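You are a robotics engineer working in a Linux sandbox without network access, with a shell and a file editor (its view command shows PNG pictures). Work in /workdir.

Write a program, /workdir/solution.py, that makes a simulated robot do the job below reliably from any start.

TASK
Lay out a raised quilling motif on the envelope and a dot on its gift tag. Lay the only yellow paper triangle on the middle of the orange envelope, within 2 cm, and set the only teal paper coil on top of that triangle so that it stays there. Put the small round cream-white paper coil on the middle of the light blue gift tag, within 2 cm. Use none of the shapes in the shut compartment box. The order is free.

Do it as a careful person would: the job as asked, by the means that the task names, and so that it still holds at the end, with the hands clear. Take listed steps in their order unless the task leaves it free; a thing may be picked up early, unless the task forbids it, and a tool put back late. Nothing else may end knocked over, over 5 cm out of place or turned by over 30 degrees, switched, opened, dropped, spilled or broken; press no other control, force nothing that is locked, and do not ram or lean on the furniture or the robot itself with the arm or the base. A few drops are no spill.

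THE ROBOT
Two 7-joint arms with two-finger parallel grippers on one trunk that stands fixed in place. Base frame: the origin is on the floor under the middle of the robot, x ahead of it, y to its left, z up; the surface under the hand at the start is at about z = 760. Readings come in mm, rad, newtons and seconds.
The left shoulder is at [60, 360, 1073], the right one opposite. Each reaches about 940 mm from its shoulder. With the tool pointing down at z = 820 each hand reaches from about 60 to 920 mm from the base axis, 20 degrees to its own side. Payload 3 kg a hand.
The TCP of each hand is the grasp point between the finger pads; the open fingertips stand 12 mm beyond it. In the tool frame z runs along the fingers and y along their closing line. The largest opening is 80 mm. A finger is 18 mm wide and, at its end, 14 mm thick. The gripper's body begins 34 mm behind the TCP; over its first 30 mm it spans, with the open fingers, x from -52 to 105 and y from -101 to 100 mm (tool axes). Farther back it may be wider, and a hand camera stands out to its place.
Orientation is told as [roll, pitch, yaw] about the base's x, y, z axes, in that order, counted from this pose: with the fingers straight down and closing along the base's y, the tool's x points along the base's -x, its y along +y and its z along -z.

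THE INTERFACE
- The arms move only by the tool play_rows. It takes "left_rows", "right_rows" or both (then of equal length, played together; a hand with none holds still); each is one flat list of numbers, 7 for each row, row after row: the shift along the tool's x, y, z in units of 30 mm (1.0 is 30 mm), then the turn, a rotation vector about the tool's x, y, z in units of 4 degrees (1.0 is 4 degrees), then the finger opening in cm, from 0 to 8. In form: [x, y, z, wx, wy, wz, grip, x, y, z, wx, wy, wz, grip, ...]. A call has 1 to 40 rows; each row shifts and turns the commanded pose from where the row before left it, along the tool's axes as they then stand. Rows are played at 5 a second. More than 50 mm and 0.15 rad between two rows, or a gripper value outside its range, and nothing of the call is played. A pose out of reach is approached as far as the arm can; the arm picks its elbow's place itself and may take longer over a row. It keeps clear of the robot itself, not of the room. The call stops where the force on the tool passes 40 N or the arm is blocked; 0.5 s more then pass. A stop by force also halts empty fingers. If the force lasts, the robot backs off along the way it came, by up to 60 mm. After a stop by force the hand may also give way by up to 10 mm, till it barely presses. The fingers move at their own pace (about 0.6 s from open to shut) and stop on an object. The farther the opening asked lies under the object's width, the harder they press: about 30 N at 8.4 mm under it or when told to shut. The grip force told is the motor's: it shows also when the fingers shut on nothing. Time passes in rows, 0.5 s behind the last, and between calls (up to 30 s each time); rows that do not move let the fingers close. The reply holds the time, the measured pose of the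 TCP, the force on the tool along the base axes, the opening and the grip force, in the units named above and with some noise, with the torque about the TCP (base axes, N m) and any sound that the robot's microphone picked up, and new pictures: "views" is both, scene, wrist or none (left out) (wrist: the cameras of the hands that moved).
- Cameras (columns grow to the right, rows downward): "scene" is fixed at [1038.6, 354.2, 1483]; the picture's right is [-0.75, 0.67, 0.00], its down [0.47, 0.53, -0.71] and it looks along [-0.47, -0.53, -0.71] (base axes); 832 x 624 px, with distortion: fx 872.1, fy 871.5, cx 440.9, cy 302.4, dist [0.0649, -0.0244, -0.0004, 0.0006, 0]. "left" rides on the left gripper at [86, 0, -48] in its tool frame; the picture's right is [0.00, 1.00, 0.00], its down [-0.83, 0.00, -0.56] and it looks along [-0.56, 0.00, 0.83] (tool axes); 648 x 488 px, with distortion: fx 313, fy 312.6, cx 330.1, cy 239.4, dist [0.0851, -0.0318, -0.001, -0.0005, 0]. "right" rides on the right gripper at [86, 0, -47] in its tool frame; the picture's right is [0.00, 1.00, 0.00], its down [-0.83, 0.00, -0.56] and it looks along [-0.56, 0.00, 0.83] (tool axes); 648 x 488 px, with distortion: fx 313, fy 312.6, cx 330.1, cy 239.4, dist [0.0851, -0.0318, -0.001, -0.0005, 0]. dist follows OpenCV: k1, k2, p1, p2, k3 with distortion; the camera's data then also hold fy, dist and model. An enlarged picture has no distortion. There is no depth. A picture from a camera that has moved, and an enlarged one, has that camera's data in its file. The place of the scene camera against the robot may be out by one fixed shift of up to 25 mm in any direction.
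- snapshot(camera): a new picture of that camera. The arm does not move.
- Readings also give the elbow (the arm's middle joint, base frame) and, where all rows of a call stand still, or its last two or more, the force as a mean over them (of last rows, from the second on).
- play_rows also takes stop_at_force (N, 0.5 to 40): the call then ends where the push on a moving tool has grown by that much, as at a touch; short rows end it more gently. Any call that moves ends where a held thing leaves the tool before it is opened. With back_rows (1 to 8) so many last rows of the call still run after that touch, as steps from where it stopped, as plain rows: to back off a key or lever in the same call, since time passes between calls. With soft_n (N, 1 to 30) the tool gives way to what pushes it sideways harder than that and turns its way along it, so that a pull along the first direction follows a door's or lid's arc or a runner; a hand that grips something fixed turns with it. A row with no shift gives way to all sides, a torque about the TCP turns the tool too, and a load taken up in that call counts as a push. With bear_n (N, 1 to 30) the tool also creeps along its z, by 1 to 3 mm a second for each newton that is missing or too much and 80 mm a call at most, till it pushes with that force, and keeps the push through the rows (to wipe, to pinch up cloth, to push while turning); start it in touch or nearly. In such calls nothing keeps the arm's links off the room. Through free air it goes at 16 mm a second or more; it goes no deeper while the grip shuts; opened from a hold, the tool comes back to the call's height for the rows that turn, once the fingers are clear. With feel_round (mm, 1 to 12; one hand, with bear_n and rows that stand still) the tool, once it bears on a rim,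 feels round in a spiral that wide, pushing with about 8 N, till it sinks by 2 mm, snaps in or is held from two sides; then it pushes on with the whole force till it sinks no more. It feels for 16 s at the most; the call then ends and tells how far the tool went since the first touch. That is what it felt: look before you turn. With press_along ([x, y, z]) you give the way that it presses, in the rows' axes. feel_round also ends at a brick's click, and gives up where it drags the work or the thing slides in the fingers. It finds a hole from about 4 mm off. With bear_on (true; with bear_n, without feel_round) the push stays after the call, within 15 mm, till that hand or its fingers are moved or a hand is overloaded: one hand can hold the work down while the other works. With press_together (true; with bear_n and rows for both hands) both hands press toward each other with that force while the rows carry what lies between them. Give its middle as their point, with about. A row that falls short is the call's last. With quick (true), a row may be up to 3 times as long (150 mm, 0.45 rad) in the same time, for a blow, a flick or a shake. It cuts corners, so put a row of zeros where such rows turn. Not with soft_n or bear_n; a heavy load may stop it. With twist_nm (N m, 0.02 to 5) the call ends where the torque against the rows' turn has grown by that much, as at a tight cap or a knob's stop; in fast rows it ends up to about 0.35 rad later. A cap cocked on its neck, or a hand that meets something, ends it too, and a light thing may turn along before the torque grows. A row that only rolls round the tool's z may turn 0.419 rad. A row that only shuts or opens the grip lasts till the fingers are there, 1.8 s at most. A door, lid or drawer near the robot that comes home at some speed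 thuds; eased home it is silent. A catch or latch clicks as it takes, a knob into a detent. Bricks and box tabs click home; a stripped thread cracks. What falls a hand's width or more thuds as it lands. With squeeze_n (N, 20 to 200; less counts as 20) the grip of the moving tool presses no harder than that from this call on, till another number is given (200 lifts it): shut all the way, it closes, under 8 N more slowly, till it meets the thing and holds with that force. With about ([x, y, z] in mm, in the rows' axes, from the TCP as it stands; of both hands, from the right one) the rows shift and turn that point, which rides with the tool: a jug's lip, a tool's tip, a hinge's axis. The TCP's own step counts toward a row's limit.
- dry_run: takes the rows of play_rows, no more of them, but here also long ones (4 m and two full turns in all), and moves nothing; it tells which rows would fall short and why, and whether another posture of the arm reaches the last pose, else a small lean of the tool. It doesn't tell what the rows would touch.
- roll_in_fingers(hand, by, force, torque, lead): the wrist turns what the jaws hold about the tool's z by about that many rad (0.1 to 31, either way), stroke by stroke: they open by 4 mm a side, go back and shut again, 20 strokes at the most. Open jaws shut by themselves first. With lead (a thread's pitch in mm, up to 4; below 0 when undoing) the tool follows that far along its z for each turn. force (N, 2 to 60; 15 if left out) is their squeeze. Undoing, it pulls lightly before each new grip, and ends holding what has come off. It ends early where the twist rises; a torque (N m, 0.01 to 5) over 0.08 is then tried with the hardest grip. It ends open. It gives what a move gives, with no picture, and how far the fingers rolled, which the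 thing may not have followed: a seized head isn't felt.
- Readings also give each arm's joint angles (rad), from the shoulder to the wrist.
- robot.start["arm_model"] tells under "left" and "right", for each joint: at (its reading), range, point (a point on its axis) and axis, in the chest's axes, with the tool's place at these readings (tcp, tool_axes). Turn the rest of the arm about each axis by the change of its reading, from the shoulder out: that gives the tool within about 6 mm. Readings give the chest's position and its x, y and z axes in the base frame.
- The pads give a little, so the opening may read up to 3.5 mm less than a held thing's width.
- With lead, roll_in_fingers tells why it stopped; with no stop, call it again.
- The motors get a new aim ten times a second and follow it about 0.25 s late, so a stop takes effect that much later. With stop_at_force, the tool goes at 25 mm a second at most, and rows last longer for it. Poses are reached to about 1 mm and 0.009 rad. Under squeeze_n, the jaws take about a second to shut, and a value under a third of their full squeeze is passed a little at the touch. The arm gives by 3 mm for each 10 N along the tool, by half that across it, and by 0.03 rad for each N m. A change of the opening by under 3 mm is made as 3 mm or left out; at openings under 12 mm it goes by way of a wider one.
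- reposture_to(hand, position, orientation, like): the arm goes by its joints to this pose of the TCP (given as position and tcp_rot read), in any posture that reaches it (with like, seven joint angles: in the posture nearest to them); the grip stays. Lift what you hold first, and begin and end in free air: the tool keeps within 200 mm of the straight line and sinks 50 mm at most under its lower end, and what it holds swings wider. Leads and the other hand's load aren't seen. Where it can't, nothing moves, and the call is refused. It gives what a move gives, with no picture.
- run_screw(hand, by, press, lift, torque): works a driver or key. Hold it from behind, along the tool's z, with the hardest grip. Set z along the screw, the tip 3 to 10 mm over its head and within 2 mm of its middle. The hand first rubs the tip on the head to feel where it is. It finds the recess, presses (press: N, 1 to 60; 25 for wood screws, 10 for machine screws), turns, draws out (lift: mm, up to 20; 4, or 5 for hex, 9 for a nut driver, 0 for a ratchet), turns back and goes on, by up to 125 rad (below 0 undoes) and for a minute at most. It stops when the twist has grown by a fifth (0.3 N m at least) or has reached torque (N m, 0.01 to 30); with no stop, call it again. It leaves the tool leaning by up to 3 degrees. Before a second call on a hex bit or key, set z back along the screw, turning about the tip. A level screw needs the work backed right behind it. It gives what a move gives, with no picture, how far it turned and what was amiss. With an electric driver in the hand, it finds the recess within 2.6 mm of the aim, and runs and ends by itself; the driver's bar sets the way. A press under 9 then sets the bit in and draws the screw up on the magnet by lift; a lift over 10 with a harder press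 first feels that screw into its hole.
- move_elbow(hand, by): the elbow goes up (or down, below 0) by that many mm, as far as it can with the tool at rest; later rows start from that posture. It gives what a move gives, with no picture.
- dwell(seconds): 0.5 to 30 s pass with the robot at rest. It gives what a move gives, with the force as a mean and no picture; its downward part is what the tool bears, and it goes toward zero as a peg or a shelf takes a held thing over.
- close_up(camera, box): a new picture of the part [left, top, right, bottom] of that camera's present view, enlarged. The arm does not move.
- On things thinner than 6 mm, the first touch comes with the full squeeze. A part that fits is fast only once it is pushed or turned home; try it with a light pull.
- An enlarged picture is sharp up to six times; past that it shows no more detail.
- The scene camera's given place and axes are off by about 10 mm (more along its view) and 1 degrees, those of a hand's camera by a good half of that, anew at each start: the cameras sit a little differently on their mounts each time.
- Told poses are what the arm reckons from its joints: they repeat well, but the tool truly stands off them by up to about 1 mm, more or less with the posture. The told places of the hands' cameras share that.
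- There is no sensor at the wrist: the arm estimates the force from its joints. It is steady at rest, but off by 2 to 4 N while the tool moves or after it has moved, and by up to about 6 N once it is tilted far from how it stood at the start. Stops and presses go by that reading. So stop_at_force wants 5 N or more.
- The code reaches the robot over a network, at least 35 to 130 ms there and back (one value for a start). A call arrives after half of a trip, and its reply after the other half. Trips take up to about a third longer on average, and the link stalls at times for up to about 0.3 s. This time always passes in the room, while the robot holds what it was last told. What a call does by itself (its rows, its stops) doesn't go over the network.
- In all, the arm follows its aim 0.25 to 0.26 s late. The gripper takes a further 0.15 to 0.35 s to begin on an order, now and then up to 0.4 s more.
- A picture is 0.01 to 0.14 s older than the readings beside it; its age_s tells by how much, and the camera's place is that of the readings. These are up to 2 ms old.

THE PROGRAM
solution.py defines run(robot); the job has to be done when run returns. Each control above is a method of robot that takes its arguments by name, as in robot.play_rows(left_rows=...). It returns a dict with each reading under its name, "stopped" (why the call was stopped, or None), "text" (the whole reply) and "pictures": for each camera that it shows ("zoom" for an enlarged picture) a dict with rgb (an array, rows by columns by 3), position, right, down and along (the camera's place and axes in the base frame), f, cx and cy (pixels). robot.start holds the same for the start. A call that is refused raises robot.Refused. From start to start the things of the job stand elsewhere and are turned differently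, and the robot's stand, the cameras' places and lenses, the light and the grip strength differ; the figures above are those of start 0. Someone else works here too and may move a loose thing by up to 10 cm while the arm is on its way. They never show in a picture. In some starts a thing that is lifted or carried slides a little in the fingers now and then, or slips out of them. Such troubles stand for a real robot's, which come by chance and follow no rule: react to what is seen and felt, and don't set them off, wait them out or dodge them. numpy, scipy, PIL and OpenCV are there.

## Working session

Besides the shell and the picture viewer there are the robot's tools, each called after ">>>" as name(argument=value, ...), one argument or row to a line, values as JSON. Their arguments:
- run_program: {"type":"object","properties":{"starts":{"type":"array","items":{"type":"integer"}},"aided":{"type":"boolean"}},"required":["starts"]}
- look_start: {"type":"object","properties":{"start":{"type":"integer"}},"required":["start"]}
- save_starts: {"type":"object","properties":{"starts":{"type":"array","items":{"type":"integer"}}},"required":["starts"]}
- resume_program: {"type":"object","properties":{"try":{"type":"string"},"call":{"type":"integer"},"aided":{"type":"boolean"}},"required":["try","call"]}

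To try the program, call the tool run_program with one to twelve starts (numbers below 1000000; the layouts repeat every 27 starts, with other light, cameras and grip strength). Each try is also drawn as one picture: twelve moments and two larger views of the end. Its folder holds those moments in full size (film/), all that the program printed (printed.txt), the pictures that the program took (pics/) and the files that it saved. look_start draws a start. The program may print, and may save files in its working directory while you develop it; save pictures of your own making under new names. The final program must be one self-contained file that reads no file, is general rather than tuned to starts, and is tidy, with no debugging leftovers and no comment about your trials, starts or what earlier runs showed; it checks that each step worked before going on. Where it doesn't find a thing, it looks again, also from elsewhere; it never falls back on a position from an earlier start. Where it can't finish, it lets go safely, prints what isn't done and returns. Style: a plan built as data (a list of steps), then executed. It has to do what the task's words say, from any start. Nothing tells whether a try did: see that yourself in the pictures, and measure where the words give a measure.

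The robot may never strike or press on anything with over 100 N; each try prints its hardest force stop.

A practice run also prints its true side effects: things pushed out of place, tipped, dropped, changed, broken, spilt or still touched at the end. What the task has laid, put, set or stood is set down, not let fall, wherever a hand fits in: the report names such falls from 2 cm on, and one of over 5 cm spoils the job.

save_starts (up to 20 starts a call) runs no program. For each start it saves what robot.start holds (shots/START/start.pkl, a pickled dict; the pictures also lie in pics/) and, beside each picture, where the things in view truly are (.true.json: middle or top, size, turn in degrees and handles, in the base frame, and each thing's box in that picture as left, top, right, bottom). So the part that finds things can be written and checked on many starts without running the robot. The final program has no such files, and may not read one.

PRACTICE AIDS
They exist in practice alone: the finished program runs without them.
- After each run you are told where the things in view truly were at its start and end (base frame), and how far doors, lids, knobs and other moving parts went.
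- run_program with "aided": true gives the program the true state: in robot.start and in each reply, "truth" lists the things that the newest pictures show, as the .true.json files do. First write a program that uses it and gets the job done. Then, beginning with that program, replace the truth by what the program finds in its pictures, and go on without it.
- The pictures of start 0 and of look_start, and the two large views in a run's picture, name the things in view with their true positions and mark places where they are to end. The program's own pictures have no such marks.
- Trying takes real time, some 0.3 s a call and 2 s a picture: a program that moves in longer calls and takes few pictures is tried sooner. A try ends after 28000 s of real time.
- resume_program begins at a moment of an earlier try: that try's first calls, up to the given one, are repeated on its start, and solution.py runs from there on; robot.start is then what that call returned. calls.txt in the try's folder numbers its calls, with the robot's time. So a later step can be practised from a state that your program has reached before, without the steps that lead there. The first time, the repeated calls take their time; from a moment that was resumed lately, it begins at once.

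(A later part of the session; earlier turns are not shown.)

>>> run_program(
  starts=[325,326,327,328,329,330,331,332,333,334,335,336],
)

```text
start 325: the program ran to its end; ended at 258 s after 148 calls; force stops 0; side effects: none; picture: runs/071_start325/film.png
truly, at the start (base frame, mm): quilled triangle middle [507.0, 171.0, 762.0], turned 145.0 degrees; gift envelope middle [700.0, 0.0, 760.0], turned -91.0 degrees; quilled coil middle [580.0, 192.0, 762.0], turned -59.0 degrees; quilled coil middle [495.0, -119.0, 762.0], turned 112.0 degrees; gift tag middle [684.0, -214.0, 760.0], turned -41.0 degrees; quilled triangle middle [671.0, 143.0, 762.0], turned -90.0 degrees; orange envelope end middle [701.0, 74.0, 760.0], turned to 0.1 degrees (shut 0.0, open 70.0); quilled triangle middle [774.0, 45.0, 762.0], turned -90.0 degrees; craft glue nozzle middle [643.0, -22.0, 772.0], turned -20.0 degrees; quilled triangle middle [753.0, 16.0, 762.0], turned -90.0 degrees; quilled triangle middle [794.0, 28.0, 762.0], turned -90.0 degrees; craft glue tip cap middle [670.0, -300.0, 767.0], turned -90.0 degrees; quilled triangle middle [803.0, 5.0, 762.0], turned -90.0 degrees; craft glue bottle middle [628.0, -65.0, 772.0], turned -20.0 degrees; tweezer leg middle [664.0, 394.0, 765.0], turned to -0.0 degrees (shut 0.0, open 6.0); quilled triangle middle [774.0, 367.0, 766.0], turned -90.0 degrees
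truly, at the end (base frame, mm): quilled triangle middle [699.0, -1.0, 764.0], turned 156.0 degrees; gift envelope middle [700.0, 0.0, 760.0], turned -91.0 degrees; quilled coil middle [700.0, -2.0, 769.0], turned -59.0 degrees; quilled coil middle [684.0, -215.0, 763.0], turned 113.0 degrees; gift tag middle [684.0, -214.0, 760.0], turned -41.0 degrees; tweezer leg middle [664.0, 394.0, 765.0], turned to -0.0 degrees (shut 0.0, open 6.0); craft tweezers middle [670.0, 394.0, 765.0], turned -78.0 degrees; green envelope end middle [646.0, -579.0, 760.0], turned to 0.1 degrees (shut 0.0, open 70.0); craft glue tip cap middle [670.0, -300.0, 767.0], turned -90.0 degrees; gift tag middle [740.0, -400.0, 760.0], turned -82.0 degrees; gift envelope middle [720.0, -575.0, 760.0], turned 3.0 degrees; compartment box lid middle [818.0, 445.0, 783.0], turned to -0.0 degrees (shut 0.0, open 115.0); green envelope end middle [794.0, -571.0, 761.0], turned to -0.6 degrees (shut 0.0, open 70.0); compartment box middle [822.0, 445.0, 772.0], turned -90.0 degrees; quilled triangle middle [671.0, 143.0, 762.0], turned -90.0 degrees
truly, parts that move: orange envelope end turns from 0 (shut) to 70 (open) degrees: 0.1 at the start, -0.6 to 0.1 on the way, -0.6 at the end; tweezer leg turns from 0 (shut) to 6 (open) degrees: -0 at the start, -0 to -0 on the way, -0 at the end; green envelope end turns from 0 (shut) to 70 (open) degrees: 0.1 at the start, 0.1 to 0.1 on the way, 0.1 at the end; green envelope end turns from 0 (shut) to 70 (open) degrees: -0.6 at the start, -0.6 to -0.6 on the way, -0.6 at the end; green envelope end turns from 0 (shut) to 70 (open) degrees: 0.1 at the start, 0.1 to 0.1 on the way, 0.1 at the end; orange envelope flap turns from 0 (shut) to 178 (open)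 degrees: -0 at the start, -0 to -0 on the way, -0 at the end; orange envelope end turns from 0 (shut) to 70 (open) degrees: -0.6 at the start, -1.1 to -0.5 on the way, -0.6 at the end; orange envelope end turns from 0 (shut) to 70 (open) degrees: 0.1 at the start, 0 to 0.1 on the way, 0.1 at the end
Done: the motif is on the envelope and the dot is on the tag.

start 326: the program ran to its end; ended at 281 s after 173 calls; force stops 0; side effects: none; picture: runs/071_start326/film.png
truly, at the start (base frame, mm): quilled triangle middle [506.0, 98.0, 762.0], turned 17.0 degrees; gift envelope middle [700.0, 0.0, 760.0], turned -91.0 degrees; quilled coil middle [543.0, 94.0, 762.0], turned -75.0 degrees; quilled coil middle [436.0, -167.0, 762.0], turned -159.0 degrees; gift tag middle [594.0, -383.0, 760.0], turned -98.0 degrees; craft glue nozzle middle [643.0, -22.0, 772.0], turned -20.0 degrees; craft glue bottle middle [628.0, -65.0, 772.0], turned -20.0 degrees; quilled triangle middle [671.0, 143.0, 762.0], turned -90.0 degrees; orange envelope end middle [701.0, 74.0, 760.0], turned to 0.1 degrees (shut 0.0, open 70.0); craft glue tip cap middle [670.0, -300.0, 767.0], turned -90.0 degrees; orange envelope end middle [699.0, -74.0, 761.0], turned to -0.6 degrees (shut 0.0, open 70.0); quilled triangle middle [753.0, 16.0, 762.0], turned -90.0 degrees; quilled triangle middle [774.0, 45.0, 762.0], turned -90.0 degrees; quilled triangle middle [794.0, 28.0, 762.0], turned -90.0 degrees; quilled triangle middle [803.0, 5.0, 762.0], turned -90.0 degrees; quilled triangle middle [793.0, -24.0, 762.0], turned -90.0 degrees
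truly, at the end (base frame, mm): quilled triangle middle [700.0, -2.0, 764.0], turned -23.0 degrees; gift envelope middle [700.0, 0.0, 760.0], turned -91.0 degrees; quilled coil middle [698.0, -1.0, 769.0], turned -75.0 degrees; quilled coil middle [594.0, -384.0, 763.0], turned -162.0 degrees; gift tag middle [594.0, -383.0, 760.0], turned -98.0 degrees; green envelope end middle [646.0, -579.0, 760.0], turned to 0.1 degrees (shut 0.0, open 70.0); craft glue tip cap middle [670.0, -300.0, 767.0], turned -90.0 degrees; gift tag middle [740.0, -400.0, 760.0], turned -82.0 degrees; gift envelope middle [720.0, -575.0, 760.0], turned 3.0 degrees; green envelope end middle [794.0, -571.0, 761.0], turned to -0.6 degrees (shut 0.0, open 70.0); compartment box middle [822.0, 445.0, 772.0], turned -90.0 degrees; quilled triangle middle [671.0, 143.0, 762.0], turned -90.0 degrees
truly, parts that move: orange envelope end turns from 0 (shut) to 70 (open) degrees: 0.1 at the start, 0 to 0.1 on the way, 0.1 at the end; orange envelope end turns from 0 (shut) to 70 (open) degrees: -0.6 at the start, -1.1 to -0.5 on the way, -0.6 at the end; green envelope end turns from 0 (shut) to 70 (open) degrees: 0.1 at the start, 0.1 to 0.1 on the way, 0.1 at the end; green envelope end turns from 0 (shut) to 70 (open) degrees: 0.1 at the start, 0.1 to 0.1 on the way, 0.1 at the end; tweezer leg turns from 0 (shut) to 6 (open) degrees: -0 at the start, -0 to -0 on the way, -0 at the end; orange envelope end turns from 0 (shut) to 70 (open) degrees: 0.1 at the start, -0.6 to 0.1 on the way, -0.6 at the end; green envelope end turns from 0 (shut) to 70 (open) degrees: -0.6 at the start, -0.6 to -0.6 on the way, -0.6 at the end; orange envelope flap turns from 0 (shut) to 178 (open) degrees: -0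 at the start, -0 to -0 on the way, -0 at the end
Setback: the yellow triangle slipped out of the fingers.
Done: the motif is on the envelope and the dot is on the tag.

start 327: the program ran to its end; ended at 327 s after 177 calls; force stops 0; side effects: none; picture: runs/071_start327/film.png
truly, at the start (base frame, mm): quilled triangle middle [611.0, 122.0, 762.0], turned 139.0 degrees; gift envelope middle [750.0, 0.0, 760.0], turned -91.0 degrees; quilled coil middle [607.0, 249.0, 762.0], turned -128.0 degrees; quilled coil middle [542.0, -99.0, 762.0], turned -57.0 degrees; gift tag middle [708.0, -179.0, 760.0], turned -146.0 degrees; tweezer leg middle [714.0, 394.0, 765.0], turned to -0.0 degrees (shut 0.0, open 6.0); craft tweezers middle [720.0, 394.0, 765.0], turned -78.0 degrees; quilled triangle middle [721.0, 143.0, 762.0], turned -90.0 degrees; craft glue bottle middle [678.0, -65.0, 772.0], turned -20.0 degrees; craft glue tip cap middle [720.0, -300.0, 767.0], turned -90.0 degrees; craft glue nozzle middle [693.0, -22.0, 772.0], turned -20.0 degrees; orange envelope end middle [751.0, 74.0, 760.0], turned to 0.1 degrees (shut 0.0, open 70.0); quilled triangle middle [848.0, 365.0, 766.0], turned -90.0 degrees; orange envelope flap middle [749.0, -84.0, 760.0], turned to -0.0 degrees (shut 0.0, open 178.0); orange envelope end middle [749.0, -74.0, 761.0], turned to -0.6 degrees (shut 0.0, open 70.0); quilled triangle middle [853.0, 434.0, 766.0], turned -90.0 degrees
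truly, at the end (base frame, mm): quilled triangle middle [749.0, 1.0, 764.0], turned 157.0 degrees; gift envelope middle [750.0, 0.0, 760.0], turned -91.0 degrees; quilled coil middle [751.0, -1.0, 769.0], turned -104.0 degrees; quilled coil middle [709.0, -181.0, 763.0], turned -58.0 degrees; gift tag middle [708.0, -179.0, 760.0], turned -146.0 degrees; tweezer leg middle [714.0, 394.0, 765.0], turned to -0.0 degrees (shut 0.0, open 6.0); craft tweezers middle [720.0, 394.0, 765.0], turned -78.0 degrees; green envelope end middle [696.0, -579.0, 760.0], turned to 0.1 degrees (shut 0.0, open 70.0); craft glue tip cap middle [720.0, -300.0, 767.0], turned -90.0 degrees; gift envelope middle [770.0, -575.0, 760.0], turned 3.0 degrees; gift tag middle [790.0, -400.0, 760.0], turned -82.0 degrees
truly, parts that move: tweezer leg turns from 0 (shut) to 6 (open) degrees: -0 at the start, -0 to -0 on the way, -0 at the end; orange envelope end turns from 0 (shut) to 70 (open) degrees: 0.1 at the start, 0 to 0.1 on the way, 0.1 at the end; orange envelope flap turns from 0 (shut) to 178 (open) degrees: -0 at the start, -0 to -0 on the way, -0 at the end; orange envelope end turns from 0 (shut) to 70 (open) degrees: -0.6 at the start, -1.1 to -0.5 on the way, -0.6 at the end; green envelope end turns from 0 (shut) to 70 (open) degrees: 0.1 at the start, 0.1 to 0.1 on the way, 0.1 at the end; orange envelope end turns from 0 (shut) to 70 (open) degrees: 0.1 at the start, -0.6 to 0.1 on the way, -0.6 at the end; compartment box lid turns from 0 (shut) to 115 (open) degrees: -0 at the start, -0 to -0 on the way, -0 at the end
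Setback: the teal coil is no longer where it was.
Done: the motif is on the envelope and the dot is on the tag.

start 328: the program ran to its end; ended at 244 s after 138 calls; force stops 0; side effects: none; picture: runs/071_start328/film.png
truly, at the start (base frame, mm): quilled triangle middle [468.0, 66.0, 762.0], turned -90.0 degrees; gift envelope middle [650.0, 0.0, 760.0], turned -91.0 degrees; quilled coil middle [524.0, 25.0, 762.0], turned -76.0 degrees; quilled coil middle [333.0, -215.0, 762.0], turned -172.0 degrees; gift tag middle [565.0, -302.0, 760.0], turned -93.0 degrees; craft glue tip cap middle [620.0, -300.0, 767.0], turned -90.0 degrees; quilled triangle middle [621.0, 143.0, 762.0], turned -90.0 degrees; gift tag middle [690.0, -400.0, 760.0], turned -82.0 degrees; orange envelope end middle [651.0, 74.0, 760.0], turned to 0.1 degrees (shut 0.0, open 70.0); craft glue nozzle middle [593.0, -22.0, 772.0], turned -20.0 degrees; quilled triangle middle [723.0, 46.0, 762.0], turned -90.0 degrees; quilled triangle middle [703.0, 16.0, 762.0], turned -90.0 degrees; craft glue bottle middle [578.0, -65.0, 772.0], turned -20.0 degrees; green envelope end middle [596.0, -579.0, 760.0], turned to 0.1 degrees (shut 0.0, open 70.0); quilled triangle middle [744.0, 28.0, 762.0], turned -90.0 degrees; orange envelope flap middle [649.0, -84.0, 760.0], turned to -0.0 degrees (shut 0.0, open 178.0)
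truly, at the end (base frame, mm): quilled triangle middle [653.0, -1.0, 764.0], turned -27.0 degrees; gift envelope middle [650.0, 0.0, 760.0], turned -91.0 degrees; quilled coil middle [651.0, -1.0, 769.0], turned -76.0 degrees; quilled coil middle [566.0, -303.0, 763.0], turned -175.0 degrees; gift tag middle [565.0, -302.0, 760.0], turned -93.0 degrees; craft tweezers middle [620.0, 394.0, 765.0], turned -78.0 degrees; tweezer leg middle [614.0, 394.0, 765.0], turned to -0.0 degrees (shut 0.0, open 6.0); green envelope end middle [596.0, -579.0, 760.0], turned to 0.1 degrees (shut 0.0, open 70.0); craft glue tip cap middle [620.0, -300.0, 767.0], turned -90.0 degrees; felt pen middle [626.0, 613.0, 765.0], turned -16.0 degrees; gift tag middle [690.0, -400.0, 760.0], turned -82.0 degrees; gift envelope middle [670.0, -575.0, 760.0], turned 3.0 degrees; pen cap middle [678.0, 598.0, 765.0], turned -16.0 degrees; quilled triangle middle [752.0, 456.0, 766.0], turned -90.0 degrees; compartment box lid middle [768.0, 445.0, 783.0], turned to -0.0 degrees (shut 0.0, open 115.0); quilled triangle middle [753.0, 524.0, 766.0], turned -90.0 degrees
truly, parts that move: orange envelope end turns from 0 (shut) to 70 (open) degrees: 0.1 at the start, -0.6 to 0.1 on the way, -0.6 at the end; green envelope end turns from 0 (shut) to 70 (open) degrees: 0.1 at the start, 0.1 to 0.1 on the way, 0.1 at the end; orange envelope flap turns from 0 (shut) to 178 (open) degrees: -0 at the start, -0 to -0 on the way, -0 at the end; green envelope end turns from 0 (shut) to 70 (open) degrees: 0.1 at the start, 0.1 to 0.1 on the way, 0.1 at the end; tweezer leg turns from 0 (shut) to 6 (open) degrees: -0 at the start, -0 to -0 on the way, -0 at the end; green envelope end turns from 0 (shut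) to 70 (open) degrees: -0.6 at the start, -0.6 to -0.6 on the way, -0.6 at the end; orange envelope end turns from 0 (shut) to 70 (open) degrees: 0.1 at the start, 0 to 0.1 on the way, 0.1 at the end; orange envelope end turns from 0 (shut) to 70 (open) degrees: -0.6 at the start, -1.1 to -0.5 on the way, -0.6 at the end
Done: the motif is on the envelope and the dot is on the tag.

start 329: the program ran to its end; ended at 285 s after 160 calls; force stops 0; side effects: none; picture: runs/071_start329/film.png
truly, at the start (base frame, mm): quilled triangle middle [384.0, 43.0, 762.0], turned -19.0 degrees; gift envelope middle [650.0, -50.0, 760.0], turned -91.0 degrees; quilled coil middle [487.0, -31.0, 762.0], turned 50.0 degrees; quilled coil middle [425.0, -171.0, 762.0], turned 102.0 degrees; gift tag middle [737.0, -293.0, 760.0], turned 45.0 degrees; craft glue tip cap middle [620.0, -350.0, 767.0], turned -90.0 degrees; quilled triangle middle [621.0, 93.0, 762.0], turned -90.0 degrees; gift tag middle [690.0, -450.0, 760.0], turned -82.0 degrees; craft glue nozzle middle [593.0, -72.0, 772.0], turned -20.0 degrees; orange envelope end middle [651.0, 24.0, 760.0], turned to 0.1 degrees (shut 0.0, open 70.0); craft glue bottle middle [578.0, -115.0, 772.0], turned -20.0 degrees; orange envelope flap middle [649.0, -134.0, 760.0], turned to -0.0 degrees (shut 0.0, open 178.0); orange envelope end middle [649.0, -124.0, 761.0], turned to -0.6 degrees (shut 0.0, open 70.0); quilled triangle middle [703.0, -34.0, 762.0], turned -90.0 degrees; quilled triangle middle [723.0, -4.0, 762.0], turned -90.0 degrees; quilled triangle middle [744.0, -22.0, 762.0], turned -90.0 degrees
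truly, at the end (base frame, mm): quilled triangle middle [651.0, -52.0, 764.0], turned -21.0 degrees; gift envelope middle [650.0, -50.0, 760.0], turned -91.0 degrees; quilled coil middle [648.0, -52.0, 769.0], turned 53.0 degrees; quilled coil middle [737.0, -294.0, 763.0], turned 101.0 degrees; gift tag middle [737.0, -293.0, 760.0], turned 45.0 degrees; craft tweezers middle [620.0, 344.0, 765.0], turned -78.0 degrees; craft glue tip cap middle [620.0, -350.0, 767.0], turned -90.0 degrees; tweezer leg middle [614.0, 344.0, 765.0], turned to -0.0 degrees (shut 0.0, open 6.0); green envelope end middle [596.0, -629.0, 760.0], turned to 0.1 degrees (shut 0.0, open 70.0); gift tag middle [690.0, -450.0, 760.0], turned -82.0 degrees; gift envelope middle [670.0, -625.0, 760.0], turned 3.0 degrees; green envelope end middle [744.0, -621.0, 761.0], turned to -0.6 degrees (shut 0.0, open 70.0); craft glue bottle middle [578.0, -115.0, 772.0], turned -20.0 degrees; orange envelope flap middle [649.0, -134.0, 760.0], turned to -0.0 degrees (shut 0.0, open 178.0)
truly, parts that move: orange envelope end turns from 0 (shut) to 70 (open) degrees: 0.1 at the start, 0 to 0.1 on the way, 0.1 at the end; orange envelope flap turns from 0 (shut) to 178 (open) degrees: -0 at the start, -0 to -0 on the way, -0 at the end; orange envelope end turns from 0 (shut) to 70 (open) degrees: -0.6 at the start, -1.1 to -0.5 on the way, -0.6 at the end; green envelope end turns from 0 (shut) to 70 (open) degrees: 0.1 at the start, 0.1 to 0.1 on the way, 0.1 at the end; green envelope end turns from 0 (shut) to 70 (open) degrees: 0.1 at the start, 0.1 to 0.1 on the way, 0.1 at the end; tweezer leg turns from 0 (shut) to 6 (open) degrees: -0 at the start, -0 to -0 on the way, -0 at the end; orange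 envelope end turns from 0 (shut) to 70 (open) degrees: 0.1 at the start, -0.6 to 0.1 on the way, -0.6 at the end; green envelope end turns from 0 (shut) to 70 (open) degrees: -0.6 at the start, -0.6 to -0.6 on the way, -0.6 at the end
Setback: the teal coil is no longer where it was.
Done: the motif is on the envelope and the dot is on the tag.

start 330: the program ran to its end; ended at 248 s after 140 calls; force stops 0; side effects: none; picture: runs/071_start330/film.png
truly, at the start (base frame, mm): quilled triangle middle [554.0, 99.0, 762.0], turned 148.0 degrees; gift envelope middle [700.0, -50.0, 760.0], turned -91.0 degrees; quilled coil middle [583.0, 192.0, 762.0], turned 88.0 degrees; quilled coil middle [468.0, -193.0, 762.0], turned -111.0 degrees; gift tag middle [624.0, -239.0, 760.0], turned 42.0 degrees; craft glue tip cap middle [670.0, -350.0, 767.0], turned -90.0 degrees; quilled triangle middle [671.0, 93.0, 762.0], turned -90.0 degrees; tweezer leg middle [664.0, 344.0, 765.0], turned to -0.0 degrees (shut 0.0, open 6.0); craft tweezers middle [670.0, 344.0, 765.0], turned -78.0 degrees; orange envelope end middle [701.0, 24.0, 760.0], turned to 0.1 degrees (shut 0.0, open 70.0); craft glue bottle middle [628.0, -115.0, 772.0], turned -20.0 degrees; gift tag middle [740.0, -450.0, 760.0], turned -82.0 degrees; craft glue nozzle middle [643.0, -72.0, 772.0], turned -20.0 degrees; orange envelope flap middle [699.0, -134.0, 760.0], turned to -0.0 degrees (shut 0.0, open 178.0); orange envelope end middle [699.0, -124.0, 761.0], turned to -0.6 degrees (shut 0.0, open 70.0); quilled triangle middle [774.0, 317.0, 766.0], turned -90.0 degrees
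truly, at the end (base frame, mm): quilled triangle middle [700.0, -50.0, 764.0], turned 157.0 degrees; gift envelope middle [700.0, -50.0, 760.0], turned -91.0 degrees; quilled coil middle [701.0, -51.0, 769.0], turned 88.0 degrees; quilled coil middle [624.0, -239.0, 763.0], turned -111.0 degrees; gift tag middle [624.0, -239.0, 760.0], turned 42.0 degrees; craft tweezers middle [670.0, 344.0, 765.0], turned -78.0 degrees; craft glue tip cap middle [670.0, -350.0, 767.0], turned -90.0 degrees; tweezer leg middle [664.0, 344.0, 765.0], turned to -0.0 degrees (shut 0.0, open 6.0); green envelope end middle [646.0, -629.0, 760.0], turned to 0.1 degrees (shut 0.0, open 70.0); gift tag middle [740.0, -450.0, 760.0], turned -82.0 degrees; gift envelope middle [720.0, -625.0, 760.0], turned 3.0 degrees; quilled triangle middle [775.0, 344.0, 766.0], turned -90.0 degrees; quilled triangle middle [774.0, 317.0, 766.0], turned -90.0 degrees; quilled triangle middle [802.0, 406.0, 766.0], turned -90.0 degrees; quilled triangle middle [803.0, 384.0, 766.0], turned -90.0 degrees; compartment box lid middle [818.0, 395.0, 783.0], turned to -0.0 degrees (shut 0.0, open 115.0)
truly, parts that move: tweezer leg turns from 0 (shut) to 6 (open) degrees: -0 at the start, -0 to -0 on the way, -0 at the end; orange envelope end turns from 0 (shut) to 70 (open) degrees: 0.1 at the start, 0 to 0.1 on the way, 0.1 at the end; orange envelope flap turns from 0 (shut) to 178 (open) degrees: -0 at the start, -0 to -0 on the way, -0 at the end; orange envelope end turns from 0 (shut) to 70 (open) degrees: -0.6 at the start, -0.6 to -0.6 on the way, -0.6 at the end; orange envelope end turns from 0 (shut) to 70 (open) degrees: 0.1 at the start, -0.6 to 0.1 on the way, -0.6 at the end; green envelope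 end turns from 0 (shut) to 70 (open) degrees: 0.1 at the start, 0.1 to 0.1 on the way, 0.1 at the end; orange envelope end turns from 0 (shut) to 70 (open) degrees: -1.1 at the start, -1.1 to -0.5 on the way, -0.6 at the end; compartment box lid turns from 0 (shut) to 115 (open) degrees: -0 at the start, -0 to -0 on the way, -0 at the end
Done: the motif is on the envelope and the dot is on the tag.

start 331: the program ran to its end; ended at 256 s after 154 calls; force stops 0; side effects: none; picture: runs/071_start331/film.png
truly, at the start (base frame, mm): quilled triangle middle [643.0, 175.0, 762.0], turned -169.0 degrees; gift envelope middle [750.0, 0.0, 760.0], turned -91.0 degrees; quilled coil middle [673.0, 201.0, 762.0], turned -8.0 degrees; quilled coil middle [389.0, -226.0, 762.0], turned 155.0 degrees; gift tag middle [704.0, -160.0, 760.0], turned 178.0 degrees; quilled triangle middle [721.0, 143.0, 762.0], turned -90.0 degrees; craft glue tip cap middle [720.0, -300.0, 767.0], turned -90.0 degrees; orange envelope end middle [751.0, 74.0, 760.0], turned to 0.1 degrees (shut 0.0, open 70.0); craft glue bottle middle [678.0, -65.0, 772.0], turned -20.0 degrees; craft glue nozzle middle [693.0, -22.0, 772.0], turned -20.0 degrees; tweezer leg middle [714.0, 394.0, 765.0], turned to -0.0 degrees (shut 0.0, open 6.0); craft tweezers middle [720.0, 394.0, 765.0], turned -78.0 degrees; quilled triangle middle [823.0, 46.0, 762.0], turned -90.0 degrees; quilled triangle middle [803.0, 16.0, 762.0], turned -90.0 degrees; orange envelope flap middle [749.0, -84.0, 760.0], turned to -0.0 degrees (shut 0.0, open 178.0); quilled triangle middle [823.0, 367.0, 766.0], turned -90.0 degrees
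truly, at the end (base frame, mm): quilled triangle middle [751.0, -1.0, 764.0], turned 157.0 degrees; gift envelope middle [750.0, 0.0, 760.0], turned -91.0 degrees; quilled coil middle [751.0, -2.0, 769.0], turned -9.0 degrees; quilled coil middle [703.0, -161.0, 763.0], turned 155.0 degrees; gift tag middle [704.0, -160.0, 760.0], turned 178.0 degrees; tweezer leg middle [714.0, 394.0, 765.0], turned to -0.0 degrees (shut 0.0, open 6.0); craft tweezers middle [720.0, 394.0, 765.0], turned -78.0 degrees; green envelope end middle [696.0, -579.0, 760.0], turned to 0.1 degrees (shut 0.0, open 70.0); craft glue tip cap middle [720.0, -300.0, 767.0], turned -90.0 degrees; gift envelope middle [770.0, -575.0, 760.0], turned 3.0 degrees; gift tag middle [790.0, -400.0, 760.0], turned -82.0 degrees; quilled triangle middle [825.0, 394.0, 766.0], turned -90.0 degrees
truly, parts that move: orange envelope end turns from 0 (shut) to 70 (open) degrees: 0.1 at the start, -0.6 to 0.1 on the way, 0.1 at the end; tweezer leg turns from 0 (shut) to 6 (open) degrees: -0 at the start, -0 to -0 on the way, -0 at the end; orange envelope flap turns from 0 (shut) to 178 (open) degrees: -0 at the start, -0 to -0 on the way, -0 at the end; green envelope end turns from 0 (shut) to 70 (open) degrees: 0.1 at the start, 0.1 to 0.1 on the way, 0.1 at the end; orange envelope end turns from 0 (shut) to 70 (open) degrees: -0.6 at the start, -1.1 to -0.5 on the way, -0.6 at the end; orange envelope end turns from 0 (shut) to 70 (open) degrees: 0.1 at the start, 0 to 0.1 on the way, 0.1 at the end
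Done: the motif is on the envelope and the dot is on the tag.

start 332: the program ran to its end; ended at 306 s after 166 calls; force stops 0; side effects: none; picture: runs/071_start332/film.png
truly, at the start (base frame, mm): quilled triangle middle [591.0, 129.0, 762.0], turned -43.0 degrees; gift envelope middle [700.0, 0.0, 760.0], turned -91.0 degrees; quilled coil middle [561.0, 276.0, 762.0], turned 33.0 degrees; quilled coil middle [394.0, -180.0, 762.0], turned -64.0 degrees; gift tag middle [800.0, -210.0, 760.0], turned -153.0 degrees; tweezer leg middle [664.0, 394.0, 765.0], turned to -0.0 degrees (shut 0.0, open 6.0); quilled triangle middle [671.0, 143.0, 762.0], turned -90.0 degrees; craft tweezers middle [670.0, 394.0, 765.0], turned -78.0 degrees; craft glue tip cap middle [670.0, -300.0, 767.0], turned -90.0 degrees; orange envelope end middle [701.0, 74.0, 760.0], turned to 0.1 degrees (shut 0.0, open 70.0); craft glue bottle middle [628.0, -65.0, 772.0], turned -20.0 degrees; quilled triangle middle [798.0, 365.0, 766.0], turned -90.0 degrees; craft glue nozzle middle [643.0, -22.0, 772.0], turned -20.0 degrees; orange envelope flap middle [699.0, -84.0, 760.0], turned to -0.0 degrees (shut 0.0, open 178.0); orange envelope end middle [699.0, -74.0, 761.0], turned to -0.6 degrees (shut 0.0, open 70.0); quilled triangle middle [803.0, 434.0, 766.0], turned -90.0 degrees
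truly, at the end (base frame, mm): quilled triangle middle [702.0, -1.0, 764.0], turned -23.0 degrees; gift envelope middle [700.0, 0.0, 760.0], turned -91.0 degrees; quilled coil middle [701.0, -1.0, 769.0], turned 32.0 degrees; quilled coil middle [798.0, -210.0, 763.0], turned -64.0 degrees; gift tag middle [800.0, -210.0, 760.0], turned -153.0 degrees; green envelope end middle [646.0, -579.0, 760.0], turned to 0.1 degrees (shut 0.0, open 70.0); craft glue tip cap middle [670.0, -300.0, 767.0], turned -90.0 degrees; gift tag middle [740.0, -400.0, 760.0], turned -82.0 degrees; gift envelope middle [720.0, -575.0, 760.0], turned 3.0 degrees; green envelope end middle [794.0, -571.0, 761.0], turned to -0.6 degrees (shut 0.0, open 70.0); quilled triangle middle [671.0, 143.0, 762.0], turned -90.0 degrees
truly, parts that move: tweezer leg turns from 0 (shut) to 6 (open) degrees: -0 at the start, -0 to -0 on the way, -0 at the end; orange envelope end turns from 0 (shut) to 70 (open) degrees: 0.1 at the start, 0 to 0.1 on the way, 0.1 at the end; orange envelope flap turns from 0 (shut) to 178 (open) degrees: -0 at the start, -0 to -0 on the way, -0 at the end; orange envelope end turns from 0 (shut) to 70 (open) degrees: -0.6 at the start, -1.1 to -0.5 on the way, -0.6 at the end; orange envelope end turns from 0 (shut) to 70 (open) degrees: 0.1 at the start, -0.6 to 0.1 on the way, -0.6 at the end; green envelope end turns from 0 (shut) to 70 (open) degrees: 0.1 at the start, 0.1 to 0.1 on the way, 0.1 at the end; green envelope end turns from 0 (shut) to 70 (open) degrees: 0.1 at the start, 0.1 to 0.1 on the way, 0.1 at the end; green envelope end turns from 0 (shut) to 70 (open) degrees: -0.6 at the start, -0.6 to -0.6 on the way, -0.6 at the end
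Setback: the yellow triangle slipped out of the fingers.
Done: the motif is on the envelope and the dot is on the tag.

start 333: the program ran to its end; ended at 230 s after 137 calls; force stops 0; side effects: none; picture: runs/071_start333/film.png
truly, at the start (base frame, mm): quilled triangle middle [458.0, 144.0, 762.0], turned 78.0 degrees; gift envelope middle [700.0, 50.0, 760.0], turned -91.0 degrees; quilled coil middle [552.0, 67.0, 762.0], turned 148.0 degrees; quilled coil middle [520.0, -50.0, 762.0], turned -90.0 degrees; gift tag middle [693.0, -140.0, 760.0], turned -164.0 degrees; quilled triangle middle [671.0, 193.0, 762.0], turned -90.0 degrees; craft glue tip cap middle [670.0, -250.0, 767.0], turned -90.0 degrees; orange envelope end middle [701.0, 124.0, 760.0], turned to 0.1 degrees (shut 0.0, open 70.0); tweezer leg middle [664.0, 444.0, 765.0], turned to -0.0 degrees (shut 0.0, open 6.0); craft tweezers middle [670.0, 444.0, 765.0], turned -78.0 degrees; craft glue nozzle middle [643.0, 28.0, 772.0], turned -20.0 degrees; craft glue bottle middle [628.0, -15.0, 772.0], turned -20.0 degrees; gift tag middle [740.0, -350.0, 760.0], turned -82.0 degrees; quilled triangle middle [774.0, 417.0, 766.0], turned -90.0 degrees; quilled triangle middle [774.0, 95.0, 762.0], turned -90.0 degrees; quilled triangle middle [753.0, 66.0, 762.0], turned -90.0 degrees
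truly, at the end (base frame, mm): quilled triangle middle [699.0, 50.0, 764.0], turned 156.0 degrees; gift envelope middle [700.0, 50.0, 760.0], turned -91.0 degrees; quilled coil middle [700.0, 49.0, 769.0], turned 147.0 degrees; quilled coil middle [694.0, -140.0, 763.0], turned -90.0 degrees; gift tag middle [693.0, -140.0, 760.0], turned -164.0 degrees; green envelope end middle [646.0, -529.0, 760.0], turned to 0.1 degrees (shut 0.0, open 70.0); gift envelope middle [720.0, -525.0, 760.0], turned 3.0 degrees; craft glue tip cap middle [670.0, -250.0, 767.0], turned -90.0 degrees; gift tag middle [740.0, -350.0, 760.0], turned -82.0 degrees; quilled triangle middle [671.0, 193.0, 762.0], turned -90.0 degrees; green envelope end middle [794.0, -521.0, 761.0], turned to -0.6 degrees (shut 0.0, open 70.0)
truly, parts that move: orange envelope end turns from 0 (shut) to 70 (open) degrees: 0.1 at the start, -0.6 to 0.1 on the way, -0.6 at the end; tweezer leg turns from 0 (shut) to 6 (open) degrees: -0 at the start, -0 to -0 on the way, -0 at the end; green envelope end turns from 0 (shut) to 70 (open) degrees: 0.1 at the start, 0.1 to 0.1 on the way, 0.1 at the end; green envelope end turns from 0 (shut) to 70 (open) degrees: 0.1 at the start, 0.1 to 0.1 on the way, 0.1 at the end; green envelope end turns from 0 (shut) to 70 (open) degrees: -0.6 at the start, -0.6 to -0.6 on the way, -0.6 at the end; orange envelope end turns from 0 (shut) to 70 (open) degrees: 0.1 at the start, 0 to 0.1 on the way, 0.1 at the end; orange envelope end turns from 0 (shut) to 70 (open) degrees: -0.6 at the start, -1.1 to -0.5 on the way, -0.6 at the end; orange envelope flap turns from 0 (shut) to 178 (open) degrees: -0 at the start, -0 to -0 on the way, -0 at the end
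Done: the motif is on the envelope and the dot is on the tag.

start 334: the program ran to its end; ended at 228 s after 136 calls; force stops 0; side effects: none; picture: runs/071_start334/film.png
truly, at the start (base frame, mm): quilled triangle middle [420.0, 168.0, 762.0], turned -41.0 degrees; gift envelope middle [700.0, 50.0, 760.0], turned -91.0 degrees; quilled coil middle [542.0, 49.0, 762.0], turned 170.0 degrees; quilled coil middle [480.0, -75.0, 762.0], turned 96.0 degrees; gift tag middle [688.0, -179.0, 760.0], turned -82.0 degrees; craft glue tip cap middle [670.0, -250.0, 767.0], turned -90.0 degrees; quilled triangle middle [671.0, 193.0, 762.0], turned -90.0 degrees; gift tag middle [740.0, -350.0, 760.0], turned -82.0 degrees; orange envelope end middle [701.0, 124.0, 760.0], turned to 0.1 degrees (shut 0.0, open 70.0); craft glue nozzle middle [643.0, 28.0, 772.0], turned -20.0 degrees; green envelope end middle [646.0, -529.0, 760.0], turned to 0.1 degrees (shut 0.0, open 70.0); tweezer leg middle [664.0, 444.0, 765.0], turned to -0.0 degrees (shut 0.0, open 6.0); quilled triangle middle [774.0, 95.0, 762.0], turned -90.0 degrees; quilled triangle middle [753.0, 66.0, 762.0], turned -90.0 degrees; craft tweezers middle [670.0, 444.0, 765.0], turned -78.0 degrees; gift envelope middle [720.0, -525.0, 760.0], turned 3.0 degrees
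truly, at the end (base frame, mm): quilled triangle middle [701.0, 48.0, 764.0], turned -23.0 degrees; gift envelope middle [700.0, 50.0, 760.0], turned -91.0 degrees; quilled coil middle [700.0, 48.0, 769.0], turned 170.0 degrees; quilled coil middle [688.0, -180.0, 763.0], turned 91.0 degrees; gift tag middle [688.0, -179.0, 760.0], turned -82.0 degrees; tweezer leg middle [664.0, 444.0, 765.0], turned to -0.0 degrees (shut 0.0, open 6.0); green envelope end middle [646.0, -529.0, 760.0], turned to 0.1 degrees (shut 0.0, open 70.0); craft tweezers middle [670.0, 444.0, 765.0], turned -78.0 degrees; gift envelope middle [720.0, -525.0, 760.0], turned 3.0 degrees; craft glue tip cap middle [670.0, -250.0, 767.0], turned -90.0 degrees; felt pen middle [676.0, 662.0, 765.0], turned -16.0 degrees; gift tag middle [740.0, -350.0, 760.0], turned -82.0 degrees; quilled triangle middle [775.0, 444.0, 766.0], turned -90.0 degrees; quilled triangle middle [775.0, 481.0, 766.0], turned -90.0 degrees; quilled triangle middle [778.0, 508.0, 766.0], turned -90.0 degrees; quilled triangle middle [775.0, 546.0, 766.0], turned -90.0 degrees
truly, parts that move: orange envelope end turns from 0 (shut) to 70 (open) degrees: 0.1 at the start, -0.7 to 0.1 on the way, -0.7 at the end; green envelope end turns from 0 (shut) to 70 (open) degrees: 0.1 at the start, 0.1 to 0.1 on the way, 0.1 at the end; tweezer leg turns from 0 (shut) to 6 (open) degrees: -0 at the start, -0 to -0 on the way, -0 at the end; green envelope end turns from 0 (shut) to 70 (open) degrees: 0.1 at the start, 0.1 to 0.1 on the way, 0.1 at the end; green envelope end turns from 0 (shut) to 70 (open) degrees: -0.6 at the start, -0.6 to -0.6 on the way, -0.6 at the end; orange envelope end turns from 0 (shut) to 70 (open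) degrees: 0.1 at the start, 0 to 0.1 on the way, 0.1 at the end; orange envelope end turns from 0 (shut) to 70 (open) degrees: -0.6 at the start, -1.1 to -0.5 on the way, -0.7 at the end; orange envelope flap turns from 0 (shut) to 178 (open) degrees: -0 at the start, -0 to -0 on the way, -0 at the end
Done: the motif is on the envelope and the dot is on the tag.

start 335: the program ran to its end; ended at 230 s after 137 calls; force stops 0; side effects: none; picture: runs/071_start335/film.png
truly, at the start (base frame, mm): quilled triangle middle [619.0, 194.0, 762.0], turned 41.0 degrees; gift envelope middle [700.0, 50.0, 760.0], turned -91.0 degrees; quilled coil middle [562.0, 57.0, 762.0], turned 123.0 degrees; quilled coil middle [520.0, -50.0, 762.0], turned -90.0 degrees; gift tag middle [754.0, -252.0, 760.0], turned -35.0 degrees; quilled triangle middle [671.0, 193.0, 762.0], turned -90.0 degrees; orange envelope end middle [701.0, 124.0, 760.0], turned to 0.1 degrees (shut 0.0, open 70.0); craft glue tip cap middle [670.0, -250.0, 767.0], turned -90.0 degrees; craft glue nozzle middle [643.0, 28.0, 772.0], turned -20.0 degrees; craft glue bottle middle [628.0, -15.0, 772.0], turned -20.0 degrees; quilled triangle middle [753.0, 66.0, 762.0], turned -90.0 degrees; quilled triangle middle [774.0, 95.0, 762.0], turned -90.0 degrees; orange envelope flap middle [699.0, -34.0, 760.0], turned to -0.0 degrees (shut 0.0, open 178.0); tweezer leg middle [664.0, 444.0, 765.0], turned to -0.0 degrees (shut 0.0, open 6.0); orange envelope end middle [699.0, -24.0, 761.0], turned to -0.6 degrees (shut 0.0, open 70.0); gift tag middle [740.0, -350.0, 760.0], turned -82.0 degrees
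truly, at the end (base frame, mm): quilled triangle middle [701.0, 48.0, 764.0], turned -22.0 degrees; gift envelope middle [700.0, 50.0, 760.0], turned -91.0 degrees; quilled coil middle [700.0, 48.0, 769.0], turned 122.0 degrees; quilled coil middle [754.0, -253.0, 763.0], turned -90.0 degrees; gift tag middle [754.0, -252.0, 760.0], turned -35.0 degrees; green envelope end middle [646.0, -529.0, 760.0], turned to 0.1 degrees (shut 0.0, open 70.0); gift envelope middle [720.0, -525.0, 760.0], turned 3.0 degrees; craft glue tip cap middle [670.0, -250.0, 767.0], turned -90.0 degrees; gift tag middle [740.0, -350.0, 760.0], turned -82.0 degrees; quilled triangle middle [671.0, 193.0, 762.0], turned -90.0 degrees; green envelope end middle [794.0, -521.0, 761.0], turned to -0.6 degrees (shut 0.0, open 70.0); compartment box middle [822.0, 495.0, 772.0], turned -90.0 degrees
truly, parts that move: orange envelope end turns from 0 (shut) to 70 (open) degrees: 0.1 at the start, 0 to 0.1 on the way, 0.1 at the end; orange envelope flap turns from 0 (shut) to 178 (open) degrees: -0 at the start, -0 to -0 on the way, -0 at the end; tweezer leg turns from 0 (shut) to 6 (open) degrees: -0 at the start, -0 to -0 on the way, -0 at the end; orange envelope end turns from 0 (shut) to 70 (open) degrees: -0.6 at the start, -1.1 to -0.5 on the way, -0.6 at the end; green envelope end turns from 0 (shut) to 70 (open) degrees: 0.1 at the start, -0.6 to 0.1 on the way, -0.6 at the end; green envelope end turns from 0 (shut) to 70 (open) degrees: 0.1 at the start, 0.1 to 0.1 on the way, 0.1 at the end; orange envelope end turns from 0 (shut) to 70 (open) degrees: 0.1 at the start, -0.6 to 0.1 on the way, -0.6 at the end; green envelope end turns from 0 (shut) to 70 (open) degrees: -0.6 at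 the start, -0.6 to -0.6 on the way, -0.6 at the end
Done: the motif is on the envelope and the dot is on the tag.

start 336: the program ran to its end; ended at 223 s after 137 calls; force stops 0; side effects: none; picture: runs/071_start336/film.png
truly, at the start (base frame, mm): quilled triangle middle [501.0, 205.0, 762.0], turned 119.0 degrees; gift envelope middle [650.0, 50.0, 760.0], turned -91.0 degrees; quilled coil middle [497.0, 288.0, 762.0], turned -30.0 degrees; quilled coil middle [428.0, -88.0, 762.0], turned 129.0 degrees; gift tag middle [605.0, -180.0, 760.0], turned 94.0 degrees; craft glue tip cap middle [620.0, -250.0, 767.0], turned -90.0 degrees; orange envelope flap middle [649.0, -34.0, 760.0], turned to -0.0 degrees (shut 0.0, open 178.0); orange envelope end middle [649.0, -24.0, 761.0], turned to -0.6 degrees (shut 0.0, open 70.0); craft glue bottle middle [578.0, -15.0, 772.0], turned -20.0 degrees; craft glue nozzle middle [593.0, 28.0, 772.0], turned -20.0 degrees; quilled triangle middle [750.0, 0.0, 763.0], turned -90.0 degrees; quilled triangle middle [621.0, 193.0, 762.0], turned -90.0 degrees; quilled triangle middle [743.0, 26.0, 762.0], turned -90.0 degrees; quilled triangle middle [703.0, 66.0, 762.0], turned -90.0 degrees; gift tag middle [690.0, -350.0, 760.0], turned -82.0 degrees; quilled triangle middle [753.0, 55.0, 762.0], turned -90.0 degrees
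truly, at the end (base frame, mm): quilled triangle middle [648.0, 50.0, 764.0], turned 157.0 degrees; gift envelope middle [650.0, 50.0, 760.0], turned -91.0 degrees; quilled coil middle [650.0, 49.0, 769.0], turned -30.0 degrees; quilled coil middle [605.0, -182.0, 763.0], turned 130.0 degrees; gift tag middle [605.0, -180.0, 760.0], turned 94.0 degrees; green envelope end middle [596.0, -529.0, 760.0], turned to 0.1 degrees (shut 0.0, open 70.0); gift envelope middle [670.0, -525.0, 760.0], turned 3.0 degrees; craft glue tip cap middle [620.0, -250.0, 767.0], turned -90.0 degrees; gift tag middle [690.0, -350.0, 760.0], turned -82.0 degrees; green envelope end middle [744.0, -521.0, 761.0], turned to -0.6 degrees (shut 0.0, open 70.0); quilled triangle middle [621.0, 193.0, 762.0], turned -90.0 degrees; compartment box middle [772.0, 495.0, 772.0], turned -90.0 degrees
truly, parts that move: orange envelope flap turns from 0 (shut) to 178 (open) degrees: -0 at the start, -0 to -0 on the way, -0 at the end; orange envelope end turns from 0 (shut) to 70 (open) degrees: -0.6 at the start, -0.6 to 0.1 on the way, -0.6 at the end; green envelope end turns from 0 (shut) to 70 (open) degrees: 0.1 at the start, 0.1 to 0.1 on the way, 0.1 at the end; tweezer leg turns from 0 (shut) to 6 (open) degrees: -0 at the start, -0 to -0 on the way, -0 at the end; green envelope end turns from 0 (shut) to 70 (open) degrees: 0.1 at the start, 0.1 to 0.1 on the way, 0.1 at the end; green envelope end turns from 0 (shut) to 70 (open) degrees: -0.6 at the start, -0.6 to -0.6 on the way, -0.6 at the end; orange envelope end turns from 0 (shut) to 70 (open) degrees: 0.1 at the start, 0 to 0.1 on the way, 0.1 at the end; orange envelope end turns from 0 (shut) to 70 (open) degrees: -0.6 at the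 start, -1.1 to -0.5 on the way, -0.6 at the end
Done: the motif is on the envelope and the dot is on the tag.
```

```bash
cd /workdir && for s in 327 329; do echo == $s; ls runs/071_start$s/pics | grep -v json | tr '\n' ' '; echo; cut -c1-200 runs/071_start$s/calls.txt | sed -n '85,150p' | grep -n -E 'close_up|snapshot' ; done; cat dev/sheet2.py
```

```text
== 327
000_left.png 000_right.png 000_scene.png 003_left.png 006_left.png 010_right.png 013_right.png 016_zoom.png 018_zoom.png 020_zoom.png 023_zoom.png 025_zoom.png 028_zoom.png 030_zoom.png 032_right.png 035_right.png 037_right.png 041_zoom.png 060_zoom.png 062_right.png 066_zoom.png 069_zoom.png 071_zoom.png 074_zoom.png 076_zoom.png 079_zoom.png 081_zoom.png 083_left.png 086_left.png 088_left.png 092_zoom.png 115_zoom.png 121_left.png 124_zoom.png 126_zoom.png 128_left.png 130_left.png 134_zoom.png 136_zoom.png 141_zoom.png 143_zoom.png 145_left.png 148_zoom.png 150_zoom.png 152_zoom.png 154_zoom.png 157_left.png 159_left.png 162_zoom.png 173_zoom.png 174_zoom.png 177_zoom.png 187_zoom.png 192_zoom.png 197_zoom.png 199_right.png 201_zoom.png 207_left.png 209_zoom.png 211_zoom.png 
7:91 165.3 s close_up
12:96 177.3 s snapshot
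14:98 180.5 s close_up
16:100 183.7 s close_up
18:102 186.4 s snapshot
20:104 189.1 s snapshot
23:107 192.3 s close_up
25:109 196.2 s close_up
29:113 202.9 s close_up
31:115 206.9 s close_up
33:117 210.9 s snapshot
35:119 213.1 s close_up
37:121 217.1 s close_up
39:123 218.9 s close_up
41:125 222.8 s close_up
43:127 225.3 s snapshot
45:129 228.0 s snapshot
48:132 230.9 s close_up
57:141 253.2 s close_up
58:142 253.3 s close_up
61:145 259.7 s close_up
== 329
000_left.png 000_right.png 000_scene.png 003_left.png 006_left.png 010_right.png 012_right.png 015_zoom.png 017_zoom.png 019_zoom.png 022_zoom.png 025_zoom.png 027_zoom.png 030_zoom.png 032_right.png 035_right.png 037_right.png 041_zoom.png 059_zoom.png 061_right.png 065_zoom.png 068_zoom.png 070_zoom.png 073_zoom.png 075_zoom.png 078_zoom.png 080_zoom.png 082_left.png 085_left.png 087_left.png 091_zoom.png 111_zoom.png 113_right.png 116_zoom.png 118_zoom.png 120_right.png 123_right.png 126_zoom.png 128_zoom.png 133_zoom.png 135_zoom.png 137_right.png 140_zoom.png 142_zoom.png 144_zoom.png 146_zoom.png 149_right.png 151_right.png 154_zoom.png 165_zoom.png 166_zoom.png 169_zoom.png 175_zoom.png 177_zoom.png 179_zoom.png 181_right.png 183_zoom.png 185_right.png 188_zoom.png 190_zoom.png 
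4:88 171.5 s close_up
6:90 173.6 s snapshot
8:92 175.9 s close_up
10:94 178.4 s close_up
12:96 181.9 s snapshot
14:98 185.4 s snapshot
17:101 188.5 s close_up
19:103 192.6 s close_up
23:107 199.6 s close_up
25:109 203.8 s close_up
27:111 207.9 s snapshot
29:113 210.2 s close_up
31:115 214.3 s close_up
33:117 216.2 s close_up
35:119 220.2 s close_up
37:121 223.2 s snapshot
39:123 226.0 s snapshot
42:126 229.3 s close_up
51:135 251.1 s close_up
52:136 251.3 s close_up
55:139 257.2 s close_up
60:144 263.6 s close_up
62:146 265.2 s close_up
64:148 268.3 s close_up
66:150 270.5 s snapshot
import sys,glob
from PIL import Image, ImageDraw
items=[a.split(':') for a in sys.argv[1:]]
o=Image.new('RGB',(4*380,((len(items)+3)//4)*286))
for i,(d,n) in enumerate(items):
    f=glob.glob(f'/workdir/runs/{d}/pics/{int(n):03d}_*.png')[0]
    m=Image.open(f).convert('RGB').resize((380,286)); ImageDraw.Draw(m).text((4,4),d+' '+f.split('/')[-1],fill='red'); o.paste(m,((i%4)*380,(i//4)*286))
o.save('/tmp/a.png')
```

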